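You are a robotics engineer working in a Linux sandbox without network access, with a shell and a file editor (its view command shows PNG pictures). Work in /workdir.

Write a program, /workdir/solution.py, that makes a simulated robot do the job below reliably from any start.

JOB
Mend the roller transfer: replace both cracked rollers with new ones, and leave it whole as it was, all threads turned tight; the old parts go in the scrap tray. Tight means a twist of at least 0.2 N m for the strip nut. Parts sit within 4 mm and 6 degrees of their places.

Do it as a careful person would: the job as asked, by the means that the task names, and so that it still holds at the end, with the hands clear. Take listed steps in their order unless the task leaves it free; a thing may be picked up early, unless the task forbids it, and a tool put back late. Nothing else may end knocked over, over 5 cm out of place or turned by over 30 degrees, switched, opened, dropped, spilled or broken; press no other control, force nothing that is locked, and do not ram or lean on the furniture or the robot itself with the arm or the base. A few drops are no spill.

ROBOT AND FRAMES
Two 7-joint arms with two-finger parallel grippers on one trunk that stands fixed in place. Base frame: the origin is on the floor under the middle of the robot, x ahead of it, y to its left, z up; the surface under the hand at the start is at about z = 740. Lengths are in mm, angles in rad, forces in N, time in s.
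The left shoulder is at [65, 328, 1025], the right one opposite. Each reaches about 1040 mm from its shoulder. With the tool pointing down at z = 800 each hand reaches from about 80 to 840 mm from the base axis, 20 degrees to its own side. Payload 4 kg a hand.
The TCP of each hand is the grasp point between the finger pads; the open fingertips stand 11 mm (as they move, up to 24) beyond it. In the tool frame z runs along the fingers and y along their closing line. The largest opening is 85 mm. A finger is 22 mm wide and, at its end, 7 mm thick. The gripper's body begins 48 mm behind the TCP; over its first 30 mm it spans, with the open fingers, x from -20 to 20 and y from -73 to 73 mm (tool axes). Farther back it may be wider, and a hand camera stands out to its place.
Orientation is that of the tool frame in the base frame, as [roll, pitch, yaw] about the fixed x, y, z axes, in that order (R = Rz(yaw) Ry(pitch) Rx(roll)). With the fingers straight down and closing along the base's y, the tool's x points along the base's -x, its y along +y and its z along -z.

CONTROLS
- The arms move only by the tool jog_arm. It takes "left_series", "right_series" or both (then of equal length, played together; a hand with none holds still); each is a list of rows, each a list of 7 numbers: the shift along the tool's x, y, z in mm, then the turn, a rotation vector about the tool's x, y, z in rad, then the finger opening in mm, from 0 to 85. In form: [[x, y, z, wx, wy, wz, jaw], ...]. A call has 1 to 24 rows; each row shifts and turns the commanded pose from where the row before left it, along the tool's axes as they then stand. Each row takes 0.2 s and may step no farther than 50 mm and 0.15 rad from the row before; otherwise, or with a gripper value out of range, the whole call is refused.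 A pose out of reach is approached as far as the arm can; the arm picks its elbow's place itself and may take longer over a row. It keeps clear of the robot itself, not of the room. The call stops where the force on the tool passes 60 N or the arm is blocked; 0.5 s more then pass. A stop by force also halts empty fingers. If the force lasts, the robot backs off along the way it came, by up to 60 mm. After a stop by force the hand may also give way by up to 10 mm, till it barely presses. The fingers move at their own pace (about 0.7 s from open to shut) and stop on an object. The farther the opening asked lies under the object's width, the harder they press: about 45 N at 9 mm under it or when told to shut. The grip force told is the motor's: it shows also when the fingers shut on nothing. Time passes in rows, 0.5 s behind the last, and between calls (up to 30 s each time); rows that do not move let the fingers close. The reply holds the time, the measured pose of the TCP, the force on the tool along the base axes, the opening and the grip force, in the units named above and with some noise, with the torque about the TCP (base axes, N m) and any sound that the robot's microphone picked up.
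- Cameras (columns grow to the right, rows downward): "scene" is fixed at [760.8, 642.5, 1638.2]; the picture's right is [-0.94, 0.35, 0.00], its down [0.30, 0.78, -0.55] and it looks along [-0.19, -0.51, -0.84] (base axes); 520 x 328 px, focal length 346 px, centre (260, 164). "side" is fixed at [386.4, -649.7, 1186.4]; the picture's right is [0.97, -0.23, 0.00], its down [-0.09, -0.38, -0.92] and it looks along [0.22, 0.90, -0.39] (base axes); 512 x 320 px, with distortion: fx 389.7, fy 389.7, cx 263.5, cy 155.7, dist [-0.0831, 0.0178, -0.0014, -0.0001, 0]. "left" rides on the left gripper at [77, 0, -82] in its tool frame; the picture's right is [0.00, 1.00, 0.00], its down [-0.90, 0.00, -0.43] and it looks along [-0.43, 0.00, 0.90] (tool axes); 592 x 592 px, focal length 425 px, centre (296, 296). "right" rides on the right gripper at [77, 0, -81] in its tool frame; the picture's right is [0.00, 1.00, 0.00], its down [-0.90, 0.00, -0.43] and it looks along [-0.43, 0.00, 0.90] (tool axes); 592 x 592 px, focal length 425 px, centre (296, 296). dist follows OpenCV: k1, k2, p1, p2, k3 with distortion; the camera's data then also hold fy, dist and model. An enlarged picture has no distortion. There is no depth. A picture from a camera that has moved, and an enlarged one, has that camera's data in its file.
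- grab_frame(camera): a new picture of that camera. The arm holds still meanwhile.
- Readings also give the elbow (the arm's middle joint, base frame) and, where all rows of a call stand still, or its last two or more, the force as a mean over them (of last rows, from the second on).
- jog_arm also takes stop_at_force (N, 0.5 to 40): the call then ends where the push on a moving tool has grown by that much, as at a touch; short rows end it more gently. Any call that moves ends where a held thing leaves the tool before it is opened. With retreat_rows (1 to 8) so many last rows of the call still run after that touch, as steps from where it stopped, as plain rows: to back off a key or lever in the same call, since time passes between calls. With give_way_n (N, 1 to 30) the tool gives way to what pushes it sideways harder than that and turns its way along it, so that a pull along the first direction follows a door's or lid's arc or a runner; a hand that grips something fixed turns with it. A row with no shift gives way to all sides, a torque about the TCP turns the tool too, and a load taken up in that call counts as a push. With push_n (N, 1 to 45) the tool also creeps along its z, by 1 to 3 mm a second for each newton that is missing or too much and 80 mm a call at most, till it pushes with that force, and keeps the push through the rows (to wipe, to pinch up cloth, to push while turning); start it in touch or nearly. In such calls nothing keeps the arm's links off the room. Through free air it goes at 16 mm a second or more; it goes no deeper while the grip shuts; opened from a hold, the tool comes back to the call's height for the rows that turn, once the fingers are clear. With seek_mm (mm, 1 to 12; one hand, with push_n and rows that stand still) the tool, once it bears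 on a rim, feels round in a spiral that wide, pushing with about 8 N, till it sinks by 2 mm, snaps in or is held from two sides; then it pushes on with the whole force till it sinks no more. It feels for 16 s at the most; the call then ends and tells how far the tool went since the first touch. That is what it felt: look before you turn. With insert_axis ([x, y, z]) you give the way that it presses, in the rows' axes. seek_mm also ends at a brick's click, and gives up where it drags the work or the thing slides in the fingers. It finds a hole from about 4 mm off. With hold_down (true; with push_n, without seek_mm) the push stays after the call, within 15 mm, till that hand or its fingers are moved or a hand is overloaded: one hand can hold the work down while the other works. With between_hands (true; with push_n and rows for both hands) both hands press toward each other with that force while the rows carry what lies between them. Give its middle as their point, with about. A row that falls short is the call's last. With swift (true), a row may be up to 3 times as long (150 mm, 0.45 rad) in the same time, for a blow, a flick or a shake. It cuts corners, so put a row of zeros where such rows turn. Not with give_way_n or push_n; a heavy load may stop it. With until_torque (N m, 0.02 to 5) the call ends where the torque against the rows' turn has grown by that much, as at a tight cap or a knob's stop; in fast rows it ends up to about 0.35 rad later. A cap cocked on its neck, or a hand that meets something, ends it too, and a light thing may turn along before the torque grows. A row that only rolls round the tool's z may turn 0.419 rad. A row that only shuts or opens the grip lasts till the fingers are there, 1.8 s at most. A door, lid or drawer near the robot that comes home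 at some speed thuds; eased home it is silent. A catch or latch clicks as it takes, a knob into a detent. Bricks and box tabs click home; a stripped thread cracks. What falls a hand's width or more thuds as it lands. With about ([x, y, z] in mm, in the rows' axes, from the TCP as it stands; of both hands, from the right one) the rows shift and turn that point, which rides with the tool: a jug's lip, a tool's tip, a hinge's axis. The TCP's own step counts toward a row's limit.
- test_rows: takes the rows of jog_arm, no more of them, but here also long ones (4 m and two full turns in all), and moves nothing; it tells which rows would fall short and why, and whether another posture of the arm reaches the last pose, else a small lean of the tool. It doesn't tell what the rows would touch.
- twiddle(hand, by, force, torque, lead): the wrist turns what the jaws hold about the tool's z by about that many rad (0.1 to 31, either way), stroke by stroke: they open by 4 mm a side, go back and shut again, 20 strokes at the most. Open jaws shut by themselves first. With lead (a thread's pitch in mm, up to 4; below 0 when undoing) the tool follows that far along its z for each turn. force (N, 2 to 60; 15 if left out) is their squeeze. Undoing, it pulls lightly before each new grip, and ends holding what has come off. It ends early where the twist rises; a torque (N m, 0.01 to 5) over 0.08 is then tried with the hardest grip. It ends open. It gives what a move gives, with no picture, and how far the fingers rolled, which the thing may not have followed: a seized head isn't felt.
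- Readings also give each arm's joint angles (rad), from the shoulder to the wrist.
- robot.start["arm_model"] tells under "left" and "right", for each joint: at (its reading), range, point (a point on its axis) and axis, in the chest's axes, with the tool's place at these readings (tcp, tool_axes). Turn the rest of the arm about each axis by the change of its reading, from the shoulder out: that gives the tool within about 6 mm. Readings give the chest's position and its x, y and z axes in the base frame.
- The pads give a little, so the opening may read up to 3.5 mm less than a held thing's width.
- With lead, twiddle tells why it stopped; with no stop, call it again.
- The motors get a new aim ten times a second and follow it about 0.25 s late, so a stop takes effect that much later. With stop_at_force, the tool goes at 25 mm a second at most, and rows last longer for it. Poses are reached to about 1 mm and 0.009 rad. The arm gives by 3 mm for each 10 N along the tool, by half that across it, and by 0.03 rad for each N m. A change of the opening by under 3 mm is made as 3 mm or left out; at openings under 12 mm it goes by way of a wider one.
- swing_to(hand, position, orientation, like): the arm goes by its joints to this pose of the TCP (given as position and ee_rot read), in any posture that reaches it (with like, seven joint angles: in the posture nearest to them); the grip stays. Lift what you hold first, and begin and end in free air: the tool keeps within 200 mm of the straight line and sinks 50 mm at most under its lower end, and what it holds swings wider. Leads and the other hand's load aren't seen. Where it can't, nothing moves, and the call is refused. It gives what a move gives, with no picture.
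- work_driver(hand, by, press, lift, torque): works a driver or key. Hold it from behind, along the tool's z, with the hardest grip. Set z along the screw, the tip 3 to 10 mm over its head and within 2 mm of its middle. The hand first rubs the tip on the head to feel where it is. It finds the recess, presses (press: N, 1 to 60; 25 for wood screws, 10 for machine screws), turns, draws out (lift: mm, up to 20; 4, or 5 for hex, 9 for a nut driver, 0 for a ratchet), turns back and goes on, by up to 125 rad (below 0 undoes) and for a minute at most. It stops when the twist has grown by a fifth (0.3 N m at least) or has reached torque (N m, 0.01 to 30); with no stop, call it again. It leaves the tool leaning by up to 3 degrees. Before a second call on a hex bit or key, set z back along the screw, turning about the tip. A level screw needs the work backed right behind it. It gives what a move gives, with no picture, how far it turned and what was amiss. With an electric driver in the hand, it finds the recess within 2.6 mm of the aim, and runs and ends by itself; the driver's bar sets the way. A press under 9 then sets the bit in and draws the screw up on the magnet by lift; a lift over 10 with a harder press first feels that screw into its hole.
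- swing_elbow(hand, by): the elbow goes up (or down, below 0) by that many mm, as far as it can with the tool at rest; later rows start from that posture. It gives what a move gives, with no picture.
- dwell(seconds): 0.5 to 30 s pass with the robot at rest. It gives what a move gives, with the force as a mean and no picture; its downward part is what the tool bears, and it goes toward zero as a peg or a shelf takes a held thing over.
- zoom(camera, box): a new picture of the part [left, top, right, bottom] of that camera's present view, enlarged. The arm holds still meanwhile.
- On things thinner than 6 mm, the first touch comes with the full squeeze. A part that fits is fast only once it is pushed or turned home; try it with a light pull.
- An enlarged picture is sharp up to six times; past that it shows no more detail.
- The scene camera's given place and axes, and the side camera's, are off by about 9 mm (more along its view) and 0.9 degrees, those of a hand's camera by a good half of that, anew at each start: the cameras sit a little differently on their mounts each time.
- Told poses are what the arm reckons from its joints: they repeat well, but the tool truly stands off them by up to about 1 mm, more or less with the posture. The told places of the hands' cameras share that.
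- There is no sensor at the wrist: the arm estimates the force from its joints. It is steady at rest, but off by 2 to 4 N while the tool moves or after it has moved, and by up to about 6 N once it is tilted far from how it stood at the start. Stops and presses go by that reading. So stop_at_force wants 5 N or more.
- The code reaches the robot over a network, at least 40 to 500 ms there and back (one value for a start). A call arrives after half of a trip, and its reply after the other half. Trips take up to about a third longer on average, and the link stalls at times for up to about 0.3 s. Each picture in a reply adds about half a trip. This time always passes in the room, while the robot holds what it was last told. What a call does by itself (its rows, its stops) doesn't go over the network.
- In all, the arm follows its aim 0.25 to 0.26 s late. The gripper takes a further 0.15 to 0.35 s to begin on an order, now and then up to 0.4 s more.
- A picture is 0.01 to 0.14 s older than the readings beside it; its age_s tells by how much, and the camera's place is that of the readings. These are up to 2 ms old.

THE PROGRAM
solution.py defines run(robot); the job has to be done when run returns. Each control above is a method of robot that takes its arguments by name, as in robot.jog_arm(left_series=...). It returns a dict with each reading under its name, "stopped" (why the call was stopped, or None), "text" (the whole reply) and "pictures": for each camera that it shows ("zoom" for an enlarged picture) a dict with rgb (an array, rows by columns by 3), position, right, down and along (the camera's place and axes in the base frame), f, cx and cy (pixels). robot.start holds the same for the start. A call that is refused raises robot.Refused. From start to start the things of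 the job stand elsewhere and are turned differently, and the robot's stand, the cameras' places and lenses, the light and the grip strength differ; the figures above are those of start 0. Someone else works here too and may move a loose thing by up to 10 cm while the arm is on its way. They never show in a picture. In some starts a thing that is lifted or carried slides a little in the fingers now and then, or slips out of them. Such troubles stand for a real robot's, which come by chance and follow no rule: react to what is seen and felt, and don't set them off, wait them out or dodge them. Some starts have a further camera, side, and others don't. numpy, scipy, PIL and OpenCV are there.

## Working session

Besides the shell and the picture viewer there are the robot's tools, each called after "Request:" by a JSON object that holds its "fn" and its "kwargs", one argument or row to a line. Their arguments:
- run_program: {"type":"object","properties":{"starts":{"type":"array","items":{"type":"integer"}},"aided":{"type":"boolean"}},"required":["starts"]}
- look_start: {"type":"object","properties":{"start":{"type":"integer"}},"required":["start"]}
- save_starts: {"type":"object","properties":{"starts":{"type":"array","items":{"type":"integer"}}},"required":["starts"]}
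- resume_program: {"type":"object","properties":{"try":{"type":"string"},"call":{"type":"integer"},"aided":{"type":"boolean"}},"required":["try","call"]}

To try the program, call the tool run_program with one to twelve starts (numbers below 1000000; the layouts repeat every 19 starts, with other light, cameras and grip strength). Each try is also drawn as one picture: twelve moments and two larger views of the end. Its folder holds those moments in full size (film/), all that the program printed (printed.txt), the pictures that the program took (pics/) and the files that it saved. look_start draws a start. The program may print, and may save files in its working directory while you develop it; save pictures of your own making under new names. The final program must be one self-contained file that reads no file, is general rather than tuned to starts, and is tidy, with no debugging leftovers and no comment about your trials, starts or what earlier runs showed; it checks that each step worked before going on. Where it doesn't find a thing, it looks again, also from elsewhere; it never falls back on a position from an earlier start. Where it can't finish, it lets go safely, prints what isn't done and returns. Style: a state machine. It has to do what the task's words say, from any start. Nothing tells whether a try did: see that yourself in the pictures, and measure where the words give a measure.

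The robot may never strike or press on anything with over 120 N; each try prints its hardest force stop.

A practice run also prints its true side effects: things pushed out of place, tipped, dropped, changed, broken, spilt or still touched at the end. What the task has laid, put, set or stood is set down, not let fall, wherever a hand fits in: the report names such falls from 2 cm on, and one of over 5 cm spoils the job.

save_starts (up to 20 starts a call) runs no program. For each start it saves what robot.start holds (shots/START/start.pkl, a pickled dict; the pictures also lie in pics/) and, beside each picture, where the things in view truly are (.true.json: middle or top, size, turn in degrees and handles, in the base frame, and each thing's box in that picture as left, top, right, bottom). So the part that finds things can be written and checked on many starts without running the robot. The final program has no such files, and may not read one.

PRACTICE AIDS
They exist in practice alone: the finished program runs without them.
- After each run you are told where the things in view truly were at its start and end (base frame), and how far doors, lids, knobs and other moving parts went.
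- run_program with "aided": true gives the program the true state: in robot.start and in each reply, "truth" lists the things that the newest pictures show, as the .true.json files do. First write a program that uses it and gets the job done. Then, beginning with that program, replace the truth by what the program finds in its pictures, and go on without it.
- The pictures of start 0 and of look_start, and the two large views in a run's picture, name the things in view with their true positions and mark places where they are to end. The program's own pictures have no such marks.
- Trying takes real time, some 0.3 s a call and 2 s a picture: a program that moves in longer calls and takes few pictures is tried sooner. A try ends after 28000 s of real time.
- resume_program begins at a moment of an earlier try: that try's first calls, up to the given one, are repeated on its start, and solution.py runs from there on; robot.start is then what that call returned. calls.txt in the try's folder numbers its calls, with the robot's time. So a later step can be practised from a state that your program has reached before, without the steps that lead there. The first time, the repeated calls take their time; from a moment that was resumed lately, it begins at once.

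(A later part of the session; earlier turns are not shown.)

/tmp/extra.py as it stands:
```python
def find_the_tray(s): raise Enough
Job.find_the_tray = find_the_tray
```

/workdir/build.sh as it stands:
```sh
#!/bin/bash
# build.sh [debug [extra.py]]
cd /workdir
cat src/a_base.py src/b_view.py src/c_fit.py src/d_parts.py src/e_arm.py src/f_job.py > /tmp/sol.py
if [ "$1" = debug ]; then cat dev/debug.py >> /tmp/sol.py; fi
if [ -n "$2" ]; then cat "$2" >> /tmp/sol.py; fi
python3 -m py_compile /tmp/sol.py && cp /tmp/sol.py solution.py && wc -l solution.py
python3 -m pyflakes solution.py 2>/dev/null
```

```bash
cd /workdir; sed -n 400,767p src/f_job.py; cat dev/debug.py
```

```text
        return arm

    def frame(self, arm, kind, pose):
        """The level pose by which an arm takes a part."""
        return arm.facing(level(pose.p, self.transfer.yaw if kind is NUT else pose.yaw))

    def goals(self, arm, part):
        """The poses that the hand has to bring a part to."""
        if part.kind is CRACKED:
            return [arm.facing(self.lane)]
        seat = self.seat_of(arm, part)
        if part.kind is NUT:
            return self.stroke_poses(arm, seat, self.plan_strokes(arm, seat)[1])
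        return [arm.facing(seat)]

    def lean(self, arm, kind, poses):
        carried = [pose.at_height(max(pose.p[2], self.table + self.CARRY_Z)) for pose in poses]
        return arm.lean_for(kind, poses + carried)

    def direct_grips(self, arm, part):
        """Grips that reach a lying part and its goals; first one that puts a strip back as it came off."""
        goals, poses = self.goals(arm, part), [self.frame(arm, part.kind, part.pose)]
        if part.kind is STRIP and opposed(poses[0], part.pose) != opposed(goals[0], arm.transfer @ part.seat):
            poses.insert(0, poses[0].turned(np.pi))
        leans = [self.lean(arm, part.kind, [pose] + goals) for pose in poses]
        grips = [plain_grip(part.kind, pose, lean) for pose, lean in zip(poses, leans) if lean is not None]
        return [grip for grip in grips if arm.can_turn_to(grip.tool)]

    # --- looking

    def calibrate_camera(self, arm):
        """Looks at the transfer from several sides; returns the view from straight above."""
        heading, shots = arm.heading(self.transfer.p), []
        for y, distance, turn, lean in CALIBRATION_VIEWS:
            pose = arm.viewpoint(self.transfer.at([0, y, STRIP_Z]), distance, heading + turn, lean)
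            arm.travel(pose, self.table + self.CLEAR_Z, jaw=OPEN)
            arm.call('dwell', seconds=0.5)
            shots.append((arm.pose, arm.picture()))
        arm.match_readings(shots)
        views = [arm.view_of(picture) for _, picture in shots]
        rough = fit(views[:1], self.transfer, transfer_model, 'green', TRANSFER_SIGMA, (24, 16, 8, 4, 2))
        found, mount = fit_mount(views, rough.pose, CAMERA_MOUNT)
        if found.support < 0.8:
            raise Trouble(f'the views of the {arm.side} camera do not agree')
        arm.mount, arm.transfer = mount, found.pose
        self.transfer, self.table = found.pose, found.pose.p[2]
        arm.gain = white_balance(views[0], self.transfer)
        return arm.view_of(shots[0][1])

    def overview(self, point, arm=None):
        """A view down on a point of the table, from high up."""
        arm = self.use(arm or self.arm_for(point))
        pose = arm.viewpoint(np.array([point[0], point[1], self.table]), 380, 0, 0.3)
        arm.travel(pose, self.table + self.CLEAR_Z, jaw=OPEN)
        return arm.look()

    def search(self, near, find):
        """Looks the table over, beginning at a point, until find(view, point) gives something."""
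        middle = near if self.transfer is None else self.transfer.p
        grid = [(middle[0] + x, middle[1] + y) for x in (20, -170) for y in (-480, -240, 0, 240, 480)]
        first = (np.clip(near[0], middle[0] - 170, middle[0] + 60), near[1])
        for x, y in [first] + sorted(grid, key=lambda point: spacing(point, near)):
            point = np.array([x, y, self.table])
            found = find(self.overview(point), point)
            if found is not None:
                return found
        return None

    def search_for(self, near, spot_it, measure_it):
        """Searches for a big thing, and measures it once it is in the middle of the view."""
        def find(view, point):
            for _ in range(3):
                rough = next(iter(spot_it(view, point)), None)
                if rough is None:
                    break
                if spacing(rough.p, point) < 50:
                    return measure_it(view, rough)
                point = rough.p
                view = self.overview(point)
            return None

        return self.search(near, find)

    def beside_transfer(self, arm):
        """The table beyond the transfer's end, on an arm's side."""
        return self.transfer.p + [0, 300 * np.sign(arm.shoulder[1]), 0]

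    def locate_tray(self):
        """Finds the tray and the best place in it; returns how many rollers lie in it."""
        def measure(view, rough):
            pose = measure_tray(view, rough)
            return pose and (pose, *look_into_tray(view, pose))

        near = self.tray.p if self.tray else self.beside_transfer(self.arms[0])
        found = self.search_for(near, spot_tray, measure)
        if found is None:
            raise Trouble('the scrap tray is not to be seen')
        self.tray, count, self.lane = found
        return count

    def is_another(self, view, part, pose):
        """Whether what a view shows at a pose is known to be another part."""
        if part.kind is CRACKED and (abs(self.tray.local(pose.p)[:2]) < [100, 70]).all():
            return True
        others = [other.pose for other in self.placed_parts() if other.kind is part.kind]
        if part.kind is NUT:
            return any(spacing(other.p, slide_to_height(view, pose, other.p[2]).p) < 12 for other in others)
        same = [40, 0.65 * part.kind.width, 0.8 * part.kind.width]
        return any(np.linalg.norm(level(other.p, other.yaw).local(pose.p) / same) < 1 for other in others)

    def candidates(self, view, part, near, radius):
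        """Rough poses of what may be the part, the likeliest first."""
        if part.kind is NUT:
            fits = [Fit(pose, 1.) for pose in spot_nuts(view, near, radius)]
        else:
            fits = [measure_bar([view], part.kind, rough, self.table)
                    for rough in spot_bars(view, part.kind, near, radius)]
        fits.sort(key=lambda found: (-min(found.support, 0.7), spacing(found.pose.p, near)))
        return [pose for pose, support in fits if support > 0.4 and not self.is_another(view, part, pose)]

    def close_view(self, arm, kind, frame, tilted):
        """A view of a part from just over it, or from the side that is open to view and easy to reach."""
        def cost(pose):
            sight = frame.p + np.linspace(20, 60, 9)[:, None] * unit(pose.at(arm.mount.p) - frame.p)
            hidden = (self.relief().heights(sight) > sight[:, 2] - 10).any()
            return abs(np.linalg.norm(arm.to_wrist(pose)) - 520) + 220 * hidden

        hover = grasp(kind, 0.3).raised(125)
        poses = [frame @ Pose([0, 0, 0], rot([side * 0.55 * tilted, 0, 0])) @ hover for side in (1, -1)]
        arm.travel(arm.within_reach(min(poses, key=cost)), self.table + self.CLEAR_Z, jaw=OPEN)
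        return arm.look()

    def look_closely(self, part, guess, arm=None):
        """Measures a part from above and from one side, near a guess; None if it is not there."""
        kind, tilted = part.kind, False
        for _ in range(4):
            arm = self.use(arm if arm and spacing(arm.shoulder, guess.p) < 800 else self.arm_for(guess.p))
            frame = self.frame(arm, kind, guess)
            first = self.close_view(arm, kind, frame, tilted)
            seen, support = (None, 0.) if kind is NUT else measure_bar([first], kind, frame, self.table)
            if support < 0.75 or self.is_another(first, part, seen):
                seen = next(iter(self.candidates(first, part, frame.p, 200)), None)
            if seen is None and tilted:
                return None
            guess, tilted = seen or guess, tilted or seen is None
            if seen and spacing(seen.p, frame.p) < 20:
                break
        if kind is NUT:
            first = arm.zoom(first, guess.p, 24)
        found = measure_part([first], kind, guess, self.table)
        if kind is not NUT or found.support < 0.96:
            guess = found.pose if found.support > 0.5 else guess
            second = self.close_view(arm, kind, self.frame(arm, kind, guess), not tilted)
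            second = arm.zoom(second, guess.p, 24) if kind is NUT else second
            both = measure_part([first, second], kind, guess, self.table)
            found = both if both.support > 0.5 or found.support < 0.8 else found
        return found.pose if found.support > 0.5 and not self.is_another(first, part, found.pose) else None

    def locate(self, part, arm):
        """Looks for a part where it was last, or else all over the table; tells whether it was found."""
        def find(view, point):
            roughs = self.candidates(view, part, point + UP * part.kind.rest, 320)[:2]
            return next(filter(None, (self.look_closely(part, rough) for rough in roughs)), None)

        pose, near = None, self.beside_transfer(self.arms[1])
        if part.pose:
            near = part.pose.p
            landed = min(near[2], self.relief().heights(near) + part.kind.rest)
            pose = self.look_closely(part, part.pose.at_height(landed), arm)
        pose = pose or self.search(near, find)
        if pose:
            if part.pose and opposed(pose, part.pose):
                pose = pose.nudged([0, 0, 0, 0, 0, np.pi])
            part.pose = pose.at_height(max(pose.p[2], self.table + part.kind.rest))
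        return pose is not None

    # --- what is known of the scene

    def placed_parts(self):
        """The parts with a known place, but for the one that is worked on."""
        others = [part for part in self.parts if part is not self.part]
        return [part for part in others if part.state not in ('lost', 'scrapped')]

    def relief(self):
        relief = Relief(self.table)
        relief.add_box(self.transfer.raised(PLATE_TOP), 84, 174)
        relief.add_box(self.tray.raised(TRAY_RIM), 100, 70)
        for x in (-STRIP_X, STRIP_X):
            relief.add_box(self.transfer @ level([x, 0, WALL_TOP]), 6, 148)
            for y, top in ((-133, DOWEL_TOP), (0, STUD_TOP), (133, DOWEL_TOP)):
                relief.add_box(self.transfer @ level([x, y, top]), 2, 2)
        for part in self.placed_parts():
            relief.add_part(part)
        return relief

    def over_transfer(self, point, margin):
        return (abs(self.transfer.local(point)[:2]) < np.array([80, 175]) + margin).all()

    def covering(self, nut):
        """Whether a seated roller lies over a nut, or close beside it."""
        seated = [part for part in self.cracked + self.rollers if part.state == 'seated']
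        return any(abs(y) < 50 and z < 0 for _, y, z in (part.pose.local(nut.pose.p) for part in seated))

    def seat_of(self, arm, part):
        seat = arm.transfer @ part.seat
        return seat if part.felt_seat is None else seat.moved((part.felt_seat - seat.p) * [1, 1, 0])

    def note_seat(self, arm, tool):
        """Keeps where the held part was while the tool stood at a pose and the part still sat on its stud."""
        if arm.measure_hold() and spacing((tool @ arm.hold).p, arm.transfer.at(arm.part.seat.p)) < 3:
            arm.part.felt_seat = (tool @ arm.hold).p

    def on_seat(self, part):
        """Whether a part was seen in its place, or a nut anywhere on its stud."""
        seat = self.arm.transfer @ part.seat
        x, y, z = seat.local(part.pose.p)
        if part.kind is NUT:
            return np.hypot(x, y) < 6 and -5 < z < 14 and part.pose.R[2, 2] > 0.97
        askew = np.linalg.norm(np.cross(part.pose.R[:, 0], seat.R[:, 0]))
        return np.hypot(x, y) < 5.5 and abs(z) < 4.5 and askew < 0.06 and part.upright

    def survey_front(self, arm):
        """Sees what lies on the table in front of the transfer, other than the part that is worked on."""
        middle = self.transfer.at([-170, 0, 0])
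        self.front = Plan(self.overview(middle, arm), level(middle, self.transfer.yaw), 340)
        own = Relief(self.table)
        own.add_part(self.part, padding=12)
        clutter = self.front.seen & ~self.front.mask('wood') & (own.heights(self.front.points) <= self.table)
        self.clutter = cv2.morphologyEx(clutter.astype(np.uint8), cv2.MORPH_OPEN, np.ones((3, 3))) > 0

    def free_place(self, arm):
        """Where the held part can lie in front of the transfer, with room for the hand."""
        kind, side, relief = self.part.kind, np.sign(self.part.seat.p[0]), self.relief()
        wanted = arm.transfer.at([-238, -45 * side, 0] if kind is NUT else [-165 + 20 * side, 0, 0])
        rolls = kind in (ROLLER, CRACKED)   # these are laid so that they cannot roll toward the table's edge
        box = [(0, 0, kind.length + (25 if rolls else 12), kind.opening / 2 + 13)]
        taken = self.clutter | (relief.heights(self.front.points) > self.table)
        points = self.front.points.reshape(-1, 3) + UP * kind.rest

        def suits(tool):
            return (all(arm.can_come_down_to(tool.moved([x, 0, 0])) for x in (-10, 10))
                    and relief.shortfall(tool, kind.width, kind.width) < 8)

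        choices = []
        for yaw in self.transfer.yaw + np.arange(0, 4, 2 if rolls else 1) * np.pi / 2:
            costs = (np.linalg.norm(self.front.points - wanted, axis=-1)
                     + 20 * abs(wrap(yaw - arm.heading(wanted)))
                     + 2e4 * self.front.share(taken, box, yaw)
                     + 1000 * (1 - self.front.share(self.front.seen, box, yaw))).ravel()
            cells = np.argsort(costs)[:12000:15]
            cell = next((cell for cell in cells if suits(arm.tool_for(level(points[cell], yaw)))), None)
            if cell is not None:
                place = level(points[cell], yaw)
                way = arm.line(arm.aim, arm.tool_for(place.at_height(self.table + self.CARRY_Z)))
                choices.append((costs[cell] + 30 * sum(not arm.reaches(tool) for tool in way), place))
        if not choices:
            raise Trouble(f'there is no place within reach for the {self.part}')
        return min(choices, key=lambda choice: choice[0])[1]

    # --- handling

    def reach_round(self, arm, kind, grip, shortfall=0.):
        """Brings the open fingers down round a part and shuts them."""
        self.use(arm).travel(grip.tool.raised(28), self.table + self.CLEAR_Z, jaw=grip.opening)
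        if arm.feel(-28) and arm.pose.p[2] > grip.tool.p[2] + shortfall + 3:
            raise Trouble(f'the fingers met something on their way to the {kind.name}')
        arm.set_jaw(0)
        if not arm.grips(kind):
            raise Trouble(f'the fingers did not get hold of the {kind.name}')

    def take(self, arm, grip, shortfall=0.):
        """Grips the part and lifts it free; returns where the tool gripped it."""
        part = self.part
        part.bad_grips.append(grip.tool)
        self.reach_round(arm, part.kind, grip, shortfall)
        gripped = arm.pose
        arm.note_hold(part, grip.tool.at_height(gripped.p[2]).inverse() @ grip.frame)
        if arm.feel(29, 25):
            arm.forget()
            raise Trouble(f'the {part} does not come free')
        part.bad_grips.clear()
        return gripped

    def draw(self, point, shift, quarter_turns):
        """Draws the part along with the shut fingertips on a point of it; tells whether there was room."""
        part, relief, choices = self.part, self.relief(), []
        for turn, lean in product(quarter_turns, (0, 0.3, -0.3)):
            axes = tool_axes(np.arctan2(shift[1], shift[0]) + turn * np.pi / 2, lean)
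            tool = Pose(point - FINGER_REACH * axes[:, 2], axes)
            shortfall = max(relief.shortfall(tool.moved(t * shift), 0, 0) for t in (0, 0.5, 1))
            if shortfall < 3 and not part.misses(tool):
                cost = shortfall + 3 * abs(lean) + turn % 2
                choices += [(cost + spacing(arm.shoulder, point) / 500, arm, tool)
                            for arm in self.arms if arm.can_come_down_to(tool)]
        if not choices:
            return False
        _, arm, tool = min(choices, key=lambda choice: choice[0])
        part.bad_grips.append(tool)
        self.use(arm).travel(tool.raised(20), self.table + self.CLEAR_Z, jaw=0)
        arm.settle(tool.raised(12))
        if not arm.feel(-17):
            raise Trouble(f'the fingertips did not meet the {part}')
        pressed = arm.aim.raised(-3)
        poses = [pressed] + arm.line(pressed, pressed.moved(shift), 3.)
        arm.play([(pose, 0) for pose in poses], stop_at_force=20)
        arm.move(arm.aim.raised(20))
        part.pose, part.state = part.pose.moved(0.7 * shift), 'lost'
        return True

    def carry(self, arm, pose):
        arm.travel(arm.tool_for(pose), arm.tool_for(pose.at_height(self.table + self.CARRY_Z)).p[2])

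    def lower(self, arm, pose):
        """Lowers the held part till it touches; returns how far over a pose it stays."""
        arm.feel(pose.p[2] - 4 - (arm.pose @ arm.hold).p[2])
        return (arm.pose @ arm.hold).p[2] - pose.p[2]

    def release(self, arm):
        arm.forget()
        arm.set_jaw(arm.read('width') + 10)
        back = arm.aim.nudged([0, 0, -14, 0, 0, 0])
        arm.move(back, back.raised(20), step=10)

    def set_down(self, arm, pose, slack):
        self.carry(arm, pose.raised(slack + 14))
        if self.lower(arm, pose) > slack:
            arm.move(arm.aim.raised(20))
            raise Trouble(f'something is in the way under the {arm.part}')
        self.release(arm)

    # --- turning a nut

    def stroke_poses(self, arm, seat, stroke):
        """A nut on top of its thread, at the start, in the middle and at the end of a stroke."""
        top = seat.p + UP * THREAD_LEAD * THREAD_TURNS
        return [level(top, arm.heading(top) + side * stroke / 2) for side in (1, 0, -1)]

    def plan_strokes(self, arm, seat):
        """The lean and the widest stroke with which an arm can turn a nut."""
        for stroke, most_lean in ((1.5 * np.pi, 0.01), (0.75 * np.pi, 0.31), (0.5 * np.pi, 1)):
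            lean = self.lean(arm, NUT, self.stroke_poses(arm, seat, stroke))
            if lean is not None and lean < most_lean:
                return lean, stroke
        raise Trouble('a nut is out of reach')

    def turn_back(self, arm, end, start, about, angle):
        """Opens at a stroke's end, turns the fingers round the nut by an angle and shuts them at start."""
        poses = [start.turned(-angle * t, about) for t in np.linspace(1, 0, int(abs(angle) / 0.44) + 2)]
        poses = [end] + arm.line(end, poses[0]) + poses[1:] + [start]
        arm.play([(end, 0)] + [(pose, NUT.opening) for pose in poses] + [(start, 0)], swift=True)
        if not arm.grips(NUT):
            raise Trouble('the fingers have lost the nut')

    def tighten(self, arm, about):
        """Turns the nut on in small steps. It is tight once its corners force the squeezing fingers apart."""
        widths, twists = [], []
        for _ in range(28):
            arm.play([(pose, 0) for pose in arm.spin(arm.aim, about, -0.05, 0.1)])
            widths.append(arm.read('width'))
            twists.append(arm.read('moment')[2])
            flats = min(widths[-8:])
            if flats < NUT_FLATS + 0.6 and widths[-1] > flats + 0.55 and max(twists[-3:]) > 0.3:
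                return True
        return False


def run(robot):
    Job(robot).run()


# ================= DEBUG LAYER (development only)
import pickle, time, traceback, os
np.set_printoptions(precision=2, suppress=True, linewidth=200)
import builtins
def print(*a):
    t = ' '.join(str(x) for x in a)
    with open('log.txt', 'a') as f: f.write(t + '\n')
    if not t.startswith((' ', 'STATE')): builtins.print(t)
DBG = dict(n=0, calls=0, truth=None, tag='')
def _tw(p): return np.r_[p.p, np.degrees(rotvec(p.R))]
class Tap:
    def __init__(s, robot): s._r = robot; s.start = robot.start; s.Refused = robot.Refused
    def __getattr__(s, name):
        f = getattr(s._r, name)
        def g(**k):
            DBG['calls'] += 1
            try: r = f(**k)
            except s.Refused as e: print('   REFUSED', name, e); raise
            if r.get('truth') is not None and name in ('grab_frame', 'zoom'): DBG['truth'] = r['truth']
            if 'time' in r: DBG['t'] = r['time']
            if name in ('jog_arm', 'swing_to'):
                h = k.get('hand') or ('left' if 'left_series' in k else 'right')
                base = ('time', 'left_', 'right_', 'chest', 'left j', 'right j')
                x = [l for l in r['text'].split('\n') if l and not l.startswith(base)]
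                opts = {a: b for a, b in k.items() if not a.endswith('series') and a not in ('position', 'orientation', 'like', 'hand')}
                print(f"      #{DBG['calls']} t{r['time']:.0f} {h[0]} {name[:5]} n{len(k.get(h+'_series', []))} {opts or ''} p{r[h+'_position']} F{r[h+'_ft_force']} M{r[h+'_moment']} w{r[h+'_width']}/{r[h+'_finger_force']}", 'q', ' '.join('%.1f' % a for a in r[h+'_joint angles']), str(x)[:150] if x else '')
            return r
        return g
def _wrap(cls, name, after=None, before=None):
    f = getattr(cls, name)
    def g(s, *a, **k):
        if before: before(s, *a, **k)
        r = f(s, *a, **k)
        if after: after(s, r, *a, **k)
        return r
    g.__name__ = name
    setattr(cls, name, g)
TRUE_NAME = {'nut': 'strip nut', 'strip': 'guide strip'}
def _true(kind, p):
    c = [t for t in DBG['truth'] or [] if t['name'] == TRUE_NAME.get(kind, kind) and 'centre' in t]
    if not c: return ''
    t = min(c, key=lambda t: np.linalg.norm(np.array(t['centre']) - p))
    return f"err {p - t['centre']} yaw {t['yaw']} tilt {t['tilt']}"
def _saved(arm, view, picture):
    DBG['n'] += 1; n = 'v%03d' % DBG['n']
    pickle.dump(dict(picture={k: v for k, v in picture.items() if k != 'rgb'}, png=cv2.imencode('.png', picture['rgb'][..., ::-1])[1].tobytes(), tool=(view.tool.p, view.tool.R), mount=(arm.mount.p, arm.mount.R), width=view.width, gain=arm.gain, truth=DBG['truth'], tag=DBG['tag'], side=arm.side,
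                     hold=arm.part and (arm.hold.p, arm.hold.R), transfer=arm.transfer and (arm.transfer.p, arm.transfer.R)), open(n + '.pkl', 'wb'))
    print(f"    {n} #{DBG['calls']} {arm.side[0]} {DBG['tag']} f{view.f:.0f} at {view.tool.p}")
_wrap(Arm, 'view_of', _saved)
_wrap(Arm, 'measure_hold', lambda s, r: print('    HOLD', s.part, r, s.hold.p, 'pitch %.2f yaw %.2f' % (np.degrees(np.arcsin((s.pose @ s.hold).R[2, 0])), np.degrees(np.arcsin(s.hold.R[1, 0]))), _true(s.part.kind.name, (s.pose @ s.hold).p)), lambda s: DBG.update(tag='hold ' + s.part.kind.name))
_wrap(Arm, 'settle', lambda s, r, goal: print('    SETTLED', s.pose.twist_to(goal) * [1, 1, 1, 57.3, 57.3, 57.3]))
_wrap(Job, 'calibrate_camera', lambda s, r, arm: print('    CAL', arm.side, _tw(arm.transfer), CAMERA_MOUNT.twist_to(arm.mount) * [1, 1, 1, 57.3, 57.3, 57.3], arm.gain), lambda s, arm: DBG.update(tag='cal'))
_wrap(Job, 'look_closely', lambda s, r, part, *a, **k: print('    SEEN', part, r and r.p, r and 'tilt %.0f' % np.degrees(np.arccos(min(r.R[2, 2], 1))), r and _true(part.kind.name, r.p)), lambda s, part, *a, **k: DBG.update(tag='close ' + part.kind.name))
_wrap(Job, 'overview', None, lambda s, *a, **k: DBG.update(tag='overview'))
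_wrap(Job, 'locate_tray', lambda s, r, *a: print('    TRAY', r, _tw(s.tray), _true('scrap tray', s.tray.p + UP * 20)))
_wrap(Job, 'lower', lambda s, r, arm, pose: print('    LOWERED', arm.part, round(r, 1)))
_wrap(Job, 'note_seat', lambda s, r, arm, tool: print('    SEAT', arm.part, (tool @ arm.hold).p - arm.transfer.at(arm.part.seat.p)))
_wrap(Job, 'screw_on', None, lambda s: print('    STROKES', s.plan_strokes(s.arm, s.seat_of(s.arm, s.part))))
_wrap(Job, 'free_place', lambda s, r, arm: print('    PLACE', s.transfer.local(r.p), 'yaw %.0f' % np.degrees(r.yaw), 'tool z', arm.tool_for(r).R[:, 2]))
_wrap(Job, 'tighten', lambda s, r, arm, *a: print('    TIGHT', r, arm.read('moment')[2], arm.read('width')))
_wrap(Job, 'take', None, lambda s, arm, grip, short=0: print('    GRIP', arm.side, 'at', grip.tool.local(s.part.pose.p), 'yaw %.0f' % np.degrees(tool_yaw(grip.tool.R)), 'z', grip.tool.R[:, 2], grip.opening, 'short %.1f' % short))
_fit0 = best_fit
def best_fit(*a, **k):
    r = _fit0(*a, **k); print('      fit', len(a[0]), a[2].__name__, r.pose.p, 'up', r.pose.R[:, 2], 'yaw %.0f' % np.degrees(r.pose.yaw), round(r.support, 2)); return r
class Enough(Exception): pass
def _state(name):
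    def before(s):
        DBG['job'] = s
        if DBG.get('t', 0) > DBG.get('cap', 1e9) and name == 'choose_step': raise Enough
        if name != 'choose_step': print(f"STATE {name} {s.part or ''} #{DBG['calls']} t{DBG.get('t', 0):.0f} wall {time.time() - DBG['t0']:.0f}")
    _wrap(Job, name, None, before)
for _n in [n for n in 'go_home choose_step back_off find_the_transfer calibrate find_the_tray look_for_part inspect take_off_nut take_out uncover fetch lay_right drag_clear tip_over park scrap insert grip_nut screw_on check_nut finish'.split() if hasattr(Job, n)]: _state(_n)
def run(robot):
    DBG['t0'] = time.time()
    try: Job(DBG.get('wrap', lambda r: r)(Tap(robot))).run()
    except Enough: print('time cap', [(str(p), p.state) for p in DBG['job'].parts if p.state not in ('seated',)])
    except Exception: print(traceback.format_exc())
```

```bash
cd /workdir; ./build.sh debug
```

```text
1851 solution.py
```

Request:
{"fn": "run_program", "kwargs": {
  "starts": [74,73,75,64],
  "aided": true
}}

```text
start 74: the program ran to its end; ended at 925 s after 424 calls; force stops 0; side effects: none; picture: runs/025_start74/film.png
truly, at the start (base frame, mm): white roller middle [570.0, 60.0, 777.0], turned -90.0 degrees; white roller middle [600.0, -313.0, 765.0], turned -90.0 degrees; white roller middle [570.0, -28.0, 777.0], turned -90.0 degrees; white roller middle [570.0, -72.0, 777.0], turned -90.0 degrees; white roller middle [600.0, -366.0, 765.0], turned -90.0 degrees; white roller middle [570.0, -160.0, 777.0], turned -90.0 degrees; guide strip middle [501.0, -50.0, 792.0], turned -90.0 degrees; guide strip middle [639.0, -50.0, 792.0], turned -90.0 degrees; strip nut middle [501.0, -50.0, 805.0], turned -90.0 degrees; strip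 nut middle [639.0, -50.0, 805.0], turned -90.0 degrees; cracked roller middle [570.0, 16.0, 777.0], turned -90.0 degrees; cracked roller middle [570.0, -116.0, 777.0], turned -90.0 degrees; scrap tray top [521.0, 293.0, 744.0], turned -64.0 degrees; scrap tray middle [521.0, 293.0, 760.0], turned -64.0 degrees
truly, at the end (base frame, mm): white roller middle [570.0, 60.0, 777.0], turned -90.0 degrees; white roller middle [569.0, -116.0, 777.0], turned -90.0 degrees; white roller middle [570.0, -28.0, 777.0], turned -90.0 degrees; white roller middle [570.0, -71.0, 777.0], turned -90.0 degrees; white roller middle [568.0, 16.0, 777.0], turned -90.0 degrees; white roller middle [570.0, -160.0, 777.0], turned -90.0 degrees; guide strip middle [501.0, -49.0, 792.0], turned -90.0 degrees; guide strip middle [640.0, -50.0, 792.0], turned -90.0 degrees; strip nut middle [501.0, -50.0, 805.0], turned -27.0 degrees; strip nut middle [639.0, -50.0, 805.0], turned -123.0 degrees; cracked roller middle [533.0, 270.0, 757.0], turned -64.0 degrees; cracked roller middle [513.0, 314.0, 757.0], turned -64.0 degrees; scrap tray top [521.0, 293.0, 744.0], turned -64.0 degrees; scrap tray middle [521.0, 293.0, 760.0], turned -64.0 degrees
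fetch: the fingers did not get hold of the strip
The transfer is mended.

start 73: the program ran to its end; ended at 1036 s after 462 calls; force stops 0; side effects: none; picture: runs/025_start73/film.png
truly, at the start (base frame, mm): white roller middle [670.0, 160.0, 777.0], turned -90.0 degrees; white roller middle [700.0, -214.0, 765.0], turned -90.0 degrees; white roller middle [670.0, 72.0, 777.0], turned -90.0 degrees; white roller middle [670.0, 28.0, 777.0], turned -90.0 degrees; white roller middle [700.0, -266.0, 765.0], turned -90.0 degrees; white roller middle [670.0, -60.0, 777.0], turned -90.0 degrees; guide strip middle [601.0, 50.0, 792.0], turned -90.0 degrees; guide strip middle [739.0, 50.0, 792.0], turned -90.0 degrees; strip nut middle [601.0, 50.0, 805.0], turned -90.0 degrees; strip nut middle [739.0, 50.0, 805.0], turned -90.0 degrees; cracked roller middle [670.0, 116.0, 777.0], turned -90.0 degrees; cracked roller middle [670.0, -16.0, 777.0], turned -90.0 degrees; scrap tray top [752.0, 354.0, 744.0], turned -82.0 degrees
truly, at the end (base frame, mm): white roller middle [670.0, 160.0, 777.0], turned -90.0 degrees; white roller middle [669.0, -16.0, 777.0], turned -90.0 degrees; white roller middle [670.0, 72.0, 777.0], turned -90.0 degrees; white roller middle [670.0, 28.0, 777.0], turned -90.0 degrees; white roller middle [671.0, 116.0, 777.0], turned -90.0 degrees; white roller middle [670.0, -60.0, 777.0], turned -90.0 degrees; guide strip middle [602.0, 50.0, 792.0], turned -90.0 degrees; guide strip middle [739.0, 49.0, 792.0], turned -90.0 degrees; strip nut middle [601.0, 50.0, 805.0], turned 138.0 degrees; strip nut middle [739.0, 50.0, 805.0], turned -128.0 degrees; cracked roller middle [757.0, 328.0, 757.0],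 turned -82.0 degrees; cracked roller middle [751.0, 379.0, 757.0], turned -82.0 degrees; scrap tray top [752.0, 354.0, 744.0], turned -82.0 degrees
The transfer is mended.

start 75: the program ran to its end; ended at 984 s after 414 calls; force stops 0; side effects: none; picture: runs/025_start75/film.png
truly, at the start (base frame, mm): white roller middle [570.0, 60.0, 777.0], turned -90.0 degrees; white roller middle [600.0, -314.0, 765.0], turned -90.0 degrees; white roller middle [570.0, -28.0, 777.0], turned -90.0 degrees; white roller middle [570.0, -72.0, 777.0], turned -90.0 degrees; white roller middle [600.0, -366.0, 765.0], turned -90.0 degrees; white roller middle [570.0, -160.0, 777.0], turned -90.0 degrees; guide strip middle [501.0, -50.0, 792.0], turned -90.0 degrees; guide strip middle [639.0, -50.0, 792.0], turned -90.0 degrees; strip nut middle [501.0, -50.0, 805.0], turned -90.0 degrees; strip nut middle [639.0, -50.0, 805.0], turned -90.0 degrees; cracked roller middle [570.0, 16.0, 777.0], turned -90.0 degrees; cracked roller middle [570.0, -116.0, 777.0], turned -90.0 degrees; scrap tray top [686.0, 256.0, 744.0], turned -100.0 degrees; scrap tray middle [686.0, 256.0, 760.0], turned -100.0 degrees; leaflet middle [877.0, -77.0, 873.0], turned -79.0 degrees
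truly, at the end (base frame, mm): white roller middle [570.0, 60.0, 777.0], turned -90.0 degrees; white roller middle [570.0, -116.0, 777.0], turned -90.0 degrees; white roller middle [570.0, -28.0, 777.0], turned -90.0 degrees; white roller middle [570.0, -72.0, 777.0], turned -90.0 degrees; white roller middle [570.0, 16.0, 777.0], turned -90.0 degrees; white roller middle [570.0, -160.0, 777.0], turned -90.0 degrees; guide strip middle [502.0, -49.0, 792.0], turned -90.0 degrees; guide strip middle [639.0, -50.0, 792.0], turned -90.0 degrees; strip nut middle [501.0, -50.0, 805.0], turned -29.0 degrees; strip nut middle [639.0, -50.0, 805.0], turned -124.0 degrees; cracked roller middle [682.0, 231.0, 757.0], turned -100.0 degrees; cracked roller middle [690.0, 281.0, 757.0], turned -100.0 degrees; scrap tray top [686.0, 256.0, 744.0], turned -100.0 degrees
The transfer is mended.

start 64: the program ran to its end; ended at 1077 s after 408 calls; force stops 0; side effects: none; picture: runs/025_start64/film.png
truly, at the start (base frame, mm): white roller middle [620.0, 210.0, 777.0], turned -90.0 degrees; white roller middle [650.0, -163.0, 765.0], turned -90.0 degrees; white roller middle [620.0, 122.0, 777.0], turned -90.0 degrees; white roller middle [620.0, 78.0, 777.0], turned -90.0 degrees; white roller middle [650.0, -216.0, 765.0], turned -90.0 degrees; white roller middle [620.0, -10.0, 777.0], turned -90.0 degrees; guide strip middle [551.0, 100.0, 792.0], turned -90.0 degrees; guide strip middle [689.0, 100.0, 792.0], turned -90.0 degrees; strip nut middle [551.0, 100.0, 805.0], turned -90.0 degrees; strip nut middle [689.0, 100.0, 805.0], turned -90.0 degrees; cracked roller middle [620.0, 166.0, 777.0], turned -90.0 degrees; cracked roller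 middle [620.0, 34.0, 777.0], turned -90.0 degrees; scrap tray top [688.0, 402.0, 744.0], turned -85.0 degrees; scrap tray middle [688.0, 402.0, 760.0], turned -85.0 degrees
truly, at the end (base frame, mm): white roller middle [620.0, 210.0, 777.0], turned -90.0 degrees; white roller middle [619.0, 34.0, 777.0], turned -90.0 degrees; white roller middle [620.0, 122.0, 777.0], turned -90.0 degrees; white roller middle [620.0, 78.0, 777.0], turned -90.0 degrees; white roller middle [619.0, 166.0, 777.0], turned -90.0 degrees; white roller middle [620.0, -9.0, 777.0], turned -90.0 degrees; guide strip middle [551.0, 100.0, 792.0], turned -90.0 degrees; guide strip middle [690.0, 100.0, 792.0], turned -90.0 degrees; strip nut middle [551.0, 100.0, 805.0], turned 142.0 degrees; strip nut middle [689.0, 100.0, 805.0], turned -124.0 degrees; cracked roller middle [691.0, 377.0, 757.0], turned -85.0 degrees; cracked roller middle [687.0, 427.0, 757.0], turned -85.0 degrees; scrap tray top [688.0, 402.0, 744.0], turned -85.0 degrees; scrap tray middle [688.0, 402.0, 760.0], turned -85.0 degrees
The transfer is mended.
```

```bash
cd /workdir; for s in 74 73 75 64; do echo "== $s"; grep -v '^      ' runs/025_start$s/log.txt | grep -v '^    v' | grep -E 'HOLD strip|LOWERED strip|SEAT strip|TIGHT|^[a-z]' | cut -c1-170; done; ls runs/025_start75 | head; ls runs/025_start75/pics | head -5
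```

```text
== 74
    HOLD strip (x -69, y +0) True [ 1.13  0.06 23.01] pitch -0.12 yaw -0.09 err [0.32 0.78 1.15] yaw -90.0 tilt 0
    SEAT strip (x -69, y +0) [-0.07  0.29  0.39]
    LOWERED strip (x -69, y +0) 1.6
    HOLD strip (x +69, y +0) True [ 1.77  0.04 22.87] pitch -0.08 yaw -0.05 err [0.42 0.44 1.31] yaw -90.0 tilt 0
    SEAT strip (x +69, y +0) [0.37 0.18 0.44]
    LOWERED strip (x +69, y +0) 2.0
    HOLD strip (x +69, y +0) True [ 0.24  0.06 21.8 ] pitch 0.28 yaw 0.05 err [-0.42  0.17  0.95] yaw -90.0 tilt 0
    LOWERED strip (x +69, y +0) 0.4
fetch: the fingers did not get hold of the strip
    HOLD strip (x -69, y +0) True [ 0.68  0.02 22.59] pitch 0.25 yaw 0.25 err [0.21 0.8  0.31] yaw -90.0 tilt 0
    LOWERED strip (x -69, y +0) 0.2
    TIGHT True 0.51 24.8
    TIGHT True 0.46 24.8
== 73
    HOLD strip (x -69, y +0) True [-0.34  0.29 21.87] pitch 0.33 yaw 0.01 err [-0.03 -1.33  1.38] yaw -90.0 tilt 0
    SEAT strip (x -69, y +0) [0.07 0.46 0.36]
    LOWERED strip (x -69, y +0) 1.5
    HOLD strip (x +69, y +0) True [ 0.18  0.26 23.1 ] pitch 0.24 yaw 0.12 err [-0.07 -0.86  0.81] yaw -90.0 tilt 0
    SEAT strip (x +69, y +0) [-0.33  0.53  0.8 ]
    LOWERED strip (x +69, y +0) 1.5
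    HOLD strip (x +69, y +0) True [ 0.31  0.31 24.64] pitch 0.35 yaw 0.04 err [-0.05 -0.77  1.33] yaw -90.0 tilt 0
    LOWERED strip (x +69, y +0) 0.6
    HOLD strip (x -69, y +0) True [-0.09  0.28 22.42] pitch 0.43 yaw 0.07 err [-0.12 -0.88  0.33] yaw -90.0 tilt 0
    LOWERED strip (x -69, y +0) 0.8
    TIGHT True 0.52 24.8
    TIGHT True 0.63 24.8
== 75
    HOLD strip (x -69, y +0) True [ 0.81 -0.03 23.61] pitch 0.52 yaw -0.19 err [ 1.2 -1.4  0.4] yaw -90.0 tilt 0
    SEAT strip (x -69, y +0) [ 0.68 -0.23 -0.52]
    LOWERED strip (x -69, y +0) 0.4
    HOLD strip (x +69, y +0) True [-0.68 -0.04 23.19] pitch 0.40 yaw 0.08 err [ 0.39 -1.46  0.5 ] yaw -90.0 tilt 0
    SEAT strip (x +69, y +0) [-0.33 -0.38 -0.12]
    LOWERED strip (x +69, y +0) 0.9
    HOLD strip (x +69, y +0) True [-0.97 -0.03 23.15] pitch 0.85 yaw -0.00 err [ 0.92 -0.9   1.22] yaw -90.0 tilt 0
    LOWERED strip (x +69, y +0) -0.4
    HOLD strip (x -69, y +0) True [-0.15 -0.   23.02] pitch 0.09 yaw 0.05 err [ 0.93 -1.4  -0.08] yaw -90.0 tilt 0
    LOWERED strip (x -69, y +0) -0.6
    TIGHT True 0.96 24.8
    TIGHT True 0.72 24.8
== 64
    HOLD strip (x -69, y +0) True [-0.04  0.3  23.37] pitch 0.71 yaw -0.09 err [-0.24  0.19  0.88] yaw -90.0 tilt 0
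    SEAT strip (x -69, y +0) [-0.2   0.41  0.27]
    LOWERED strip (x -69, y +0) 1.0
    HOLD strip (x +69, y +0) True [-0.36  0.28 23.29] pitch 0.18 yaw 0.03 err [-0.72  0.28  0.81] yaw -90.0 tilt 0
    SEAT strip (x +69, y +0) [-0.27  0.22  0.3 ]
    LOWERED strip (x +69, y +0) 1.4
    HOLD strip (x +69, y +0) True [-0.66  0.29 23.39] pitch 0.16 yaw -0.12 err [ 0.19 -0.06  0.66] yaw -90.0 tilt 0
    LOWERED strip (x +69, y +0) 0.1
    HOLD strip (x -69, y +0) True [ 1.41  0.31 22.94] pitch 0.83 yaw -0.05 err [ 0.17  0.1  -0.31] yaw -90.0 tilt 0
    LOWERED strip (x -69, y +0) 0.7
    TIGHT True 0.63 24.8
    TIGHT True 0.64 24.8
calls.txt
film
film.png
log.txt
pics
printed.txt
solution.py
v001.pkl
v002.pkl
v003.pkl
000_left.json
000_left.png
000_right.json
000_right.png
000_scene.json
```

View /workdir/runs/025_start75/film.png

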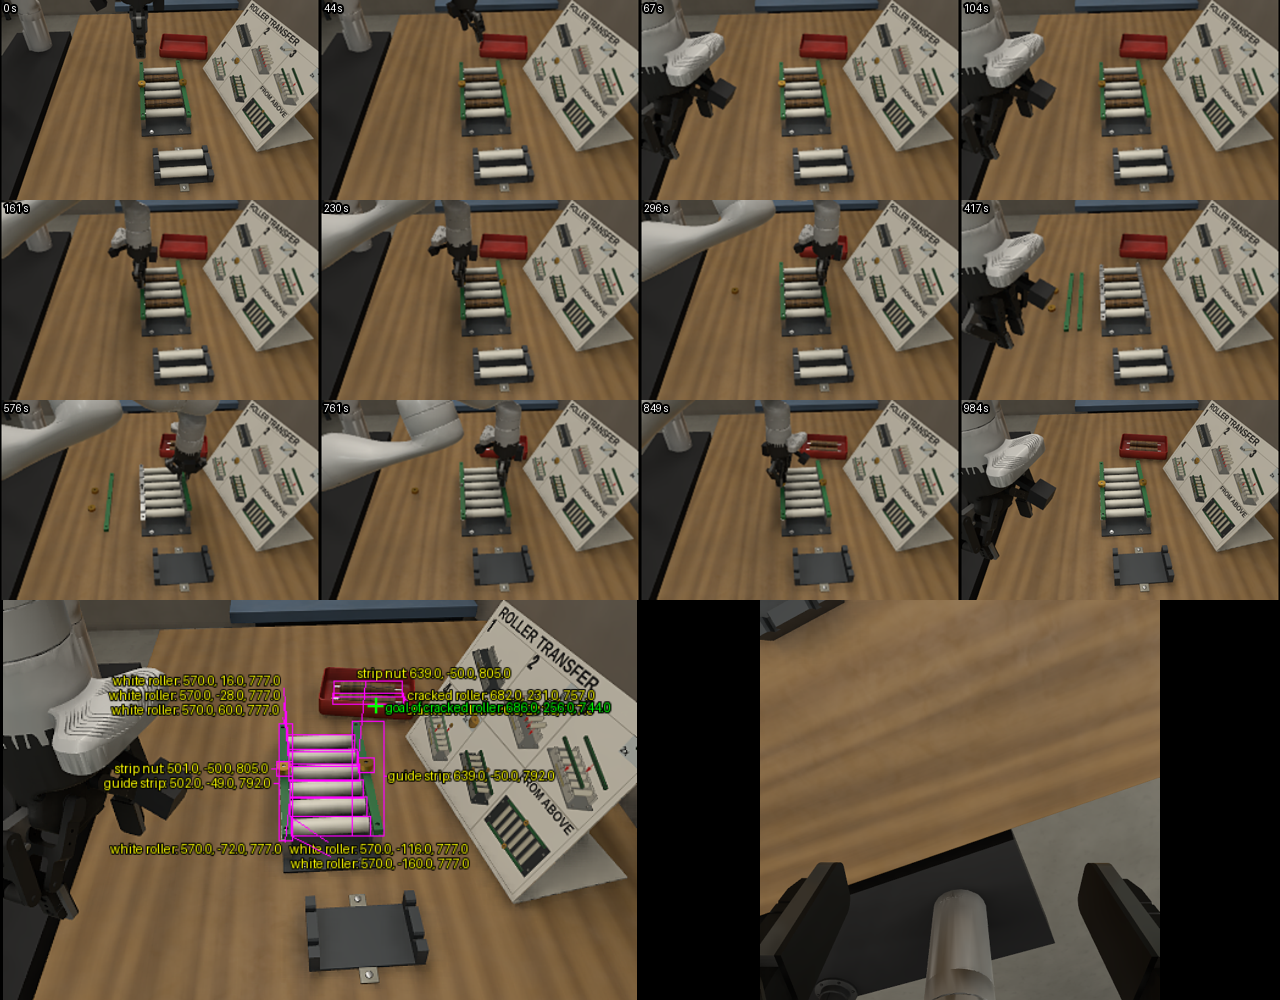

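```bash
cd /workdir; cat dev/chaos.py dev/ids.py; echo ----; cat /tmp/plan.py
```

```text
# ================= CHAOS LAYER (development only): lets held parts fall
class Chaos:
    def __init__(s, robot):
        s._r = robot; s.start = robot.start; s.Refused = robot.Refused
        seed = int(abs(sum(robot.start['right_position'])) * 10) + CHAOS_SEED
        s.rng = np.random.default_rng(seed); s.left = None; s.was = None; s.drops = Counter()
        s.chance, DBG['cap'] = chaos_plan(s.rng, robot.start)
        print('chaos', s.chance, DBG['cap'])
    def __getattr__(s, name): return getattr(s._r, name)
    def jog_arm(s, **k):
        job = DBG['job']; part = job.arm and job.arm.part
        if part and job.arm.hold is not s.was and s.left is None:
            p, most = s.chance.get(part.kind.name, (0, 0))
            s.left = s.rng.uniform(15, 330) if s.rng.random() < p and s.drops[part] < most else 1e9
        if not part: s.left = None; return s._r.jog_arm(**k)
        key = job.arm.side + '_series'; rows = k[key]
        for i, row in enumerate(rows):
            s.left -= np.linalg.norm(row[:3])
            if s.left < 0:
                w = job.arm.read('width') + 7
                rows = [list(r) for r in rows[:i + 2]]
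                for r in rows[max(i - 1, 0):]: r[6] = w
                s._r.jog_arm(**{**k, key: rows + [[0] * 6 + [w]] * 2})
                s._r.jog_arm(**{key: [[0, 0, -20, 0, 0, 0, w]]})
                r = dict(s._r.jog_arm(**{key: [[0] * 6 + [0]]}))
                r['stopped'] = 'chaos'; s.drops[part] += 1; s.left = None
                print('chaos drops', part, 'at', job.transfer.local(r[job.arm.side + '_position']).round())
                return r
        return s._r.jog_arm(**k)
DBG['wrap'] = Chaos
Job.TRIES = 30
_fetch = Job.fetch
def fetch(s):
    part = s.part
    if DBG.get('drag') and not getattr(part, 'dragged', 0) and part.pose.p[2] < s.table + part.kind.rest + 4:
        part.dragged = 1
        if s.locate(part, s.worker(part)): return s.drag_clear
    return _fetch(s)
Job.fetch = fetch

IDS = {0: [419, 347, 1074, 448, -104, 1056], 1: [444, 121, 1046, 478, -260, 1068], 2: [408, 212, 1088, 434, -151, 1054], 3: [506, 197, 1029, 438, -140, 1062], 4: [527, 245, 1021, 439, -137, 1084], 5: [434, 153, 1053, 419, -191, 1092], 6: [433, 155, 1067, 402, -223, 1111], 7: [513, 407, 1013, 448, -104, 1078], 8: [452, 302, 1035, 529, -124, 1030], 9: [472, 413, 1009, 455, -62, 1092], 10: [492, 232, 1061, 519, -160, 1041], 11: [454, 298, 1060, 439, -139, 1096], 12: [419, 189, 1096, 465, -283, 1078], 13: [469, 275, 1021, 506, -200, 1046], 14: [437, 143, 1069, 423, -182, 1090], 15: [462, 285, 1054, 446, -113, 1098], 16: [406, 216, 1096, 438, -142, 1078], 17: [440, 132, 1085, 494, -226, 1013], 18: [433, 156, 1102, 429, -167, 1107]}
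def start_id(start):
    k = np.r_[start['left_position'], start['right_position']]; return min(IDS, key=lambda s: np.linalg.norm(k - IDS[s]))
----
CHAOS_SEED = 3
def chaos_plan(rng, start):
    s = start_id(start)
    if s in (0, 2, 3): DBG['tip'] = True; return {}, 1300
    if s in (4, 9, 10): DBG['flip'] = True; return {}, 1400
    return {'white roller': (0.8, 2), 'cracked roller': (0.8, 2)}, 1200
_fetch2 = Job.fetch
def fetch(s):
    part = s.part
    if DBG.get('tip') and part.kind is STRIP and getattr(part, 'tips', 0) < 3:
        if s.locate(part, s.worker(part)) and not part.tipped:
            part.tips = getattr(part, 'tips', 0) + 1
            pose = level(part.pose.p, part.pose.yaw)
            for side in (pose, pose.turned(np.pi)):
                beside = side.at([[x, y, 0] for x in range(-145, 146, 10) for y in (0, 12, 24)])
                if s.relief().heights(beside).max() <= s.table and s.draw(side.at([0, 11, 6]), side.R[:, 1] * s.DRAG, (1, 3)):
                    print('    FORCED TIP'); return s.look_for_part
    if DBG.get('flip') and part.kind is NUT and getattr(part, 'flips', 0) < 4:
        if s.locate(part, s.worker(part)):
            if part.pose.R[2, 2] < -0.9: part.flips = 9
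            else:
                part.flips = getattr(part, 'flips', 0) + 1
                part.pose = part.pose.nudged([0, 0, 5, np.pi, 0, 0])
                print('    FORCED FLIP'); return s.lay_right
    return _fetch2(s)
Job.fetch = fetch
```

```bash
cd /workdir; cp /tmp/plan.py /tmp/plan_old.py; cat > /tmp/plan.py <<'E'
CHAOS_SEED = 11
def chaos_plan(rng, start):
    return {'strip': (0.75, 2)}, 2600
E
cat dev/chaos.py dev/ids.py /tmp/plan.py > /tmp/extra.py; ./build.sh debug /tmp/extra.py
```

```text
1899 solution.py
```

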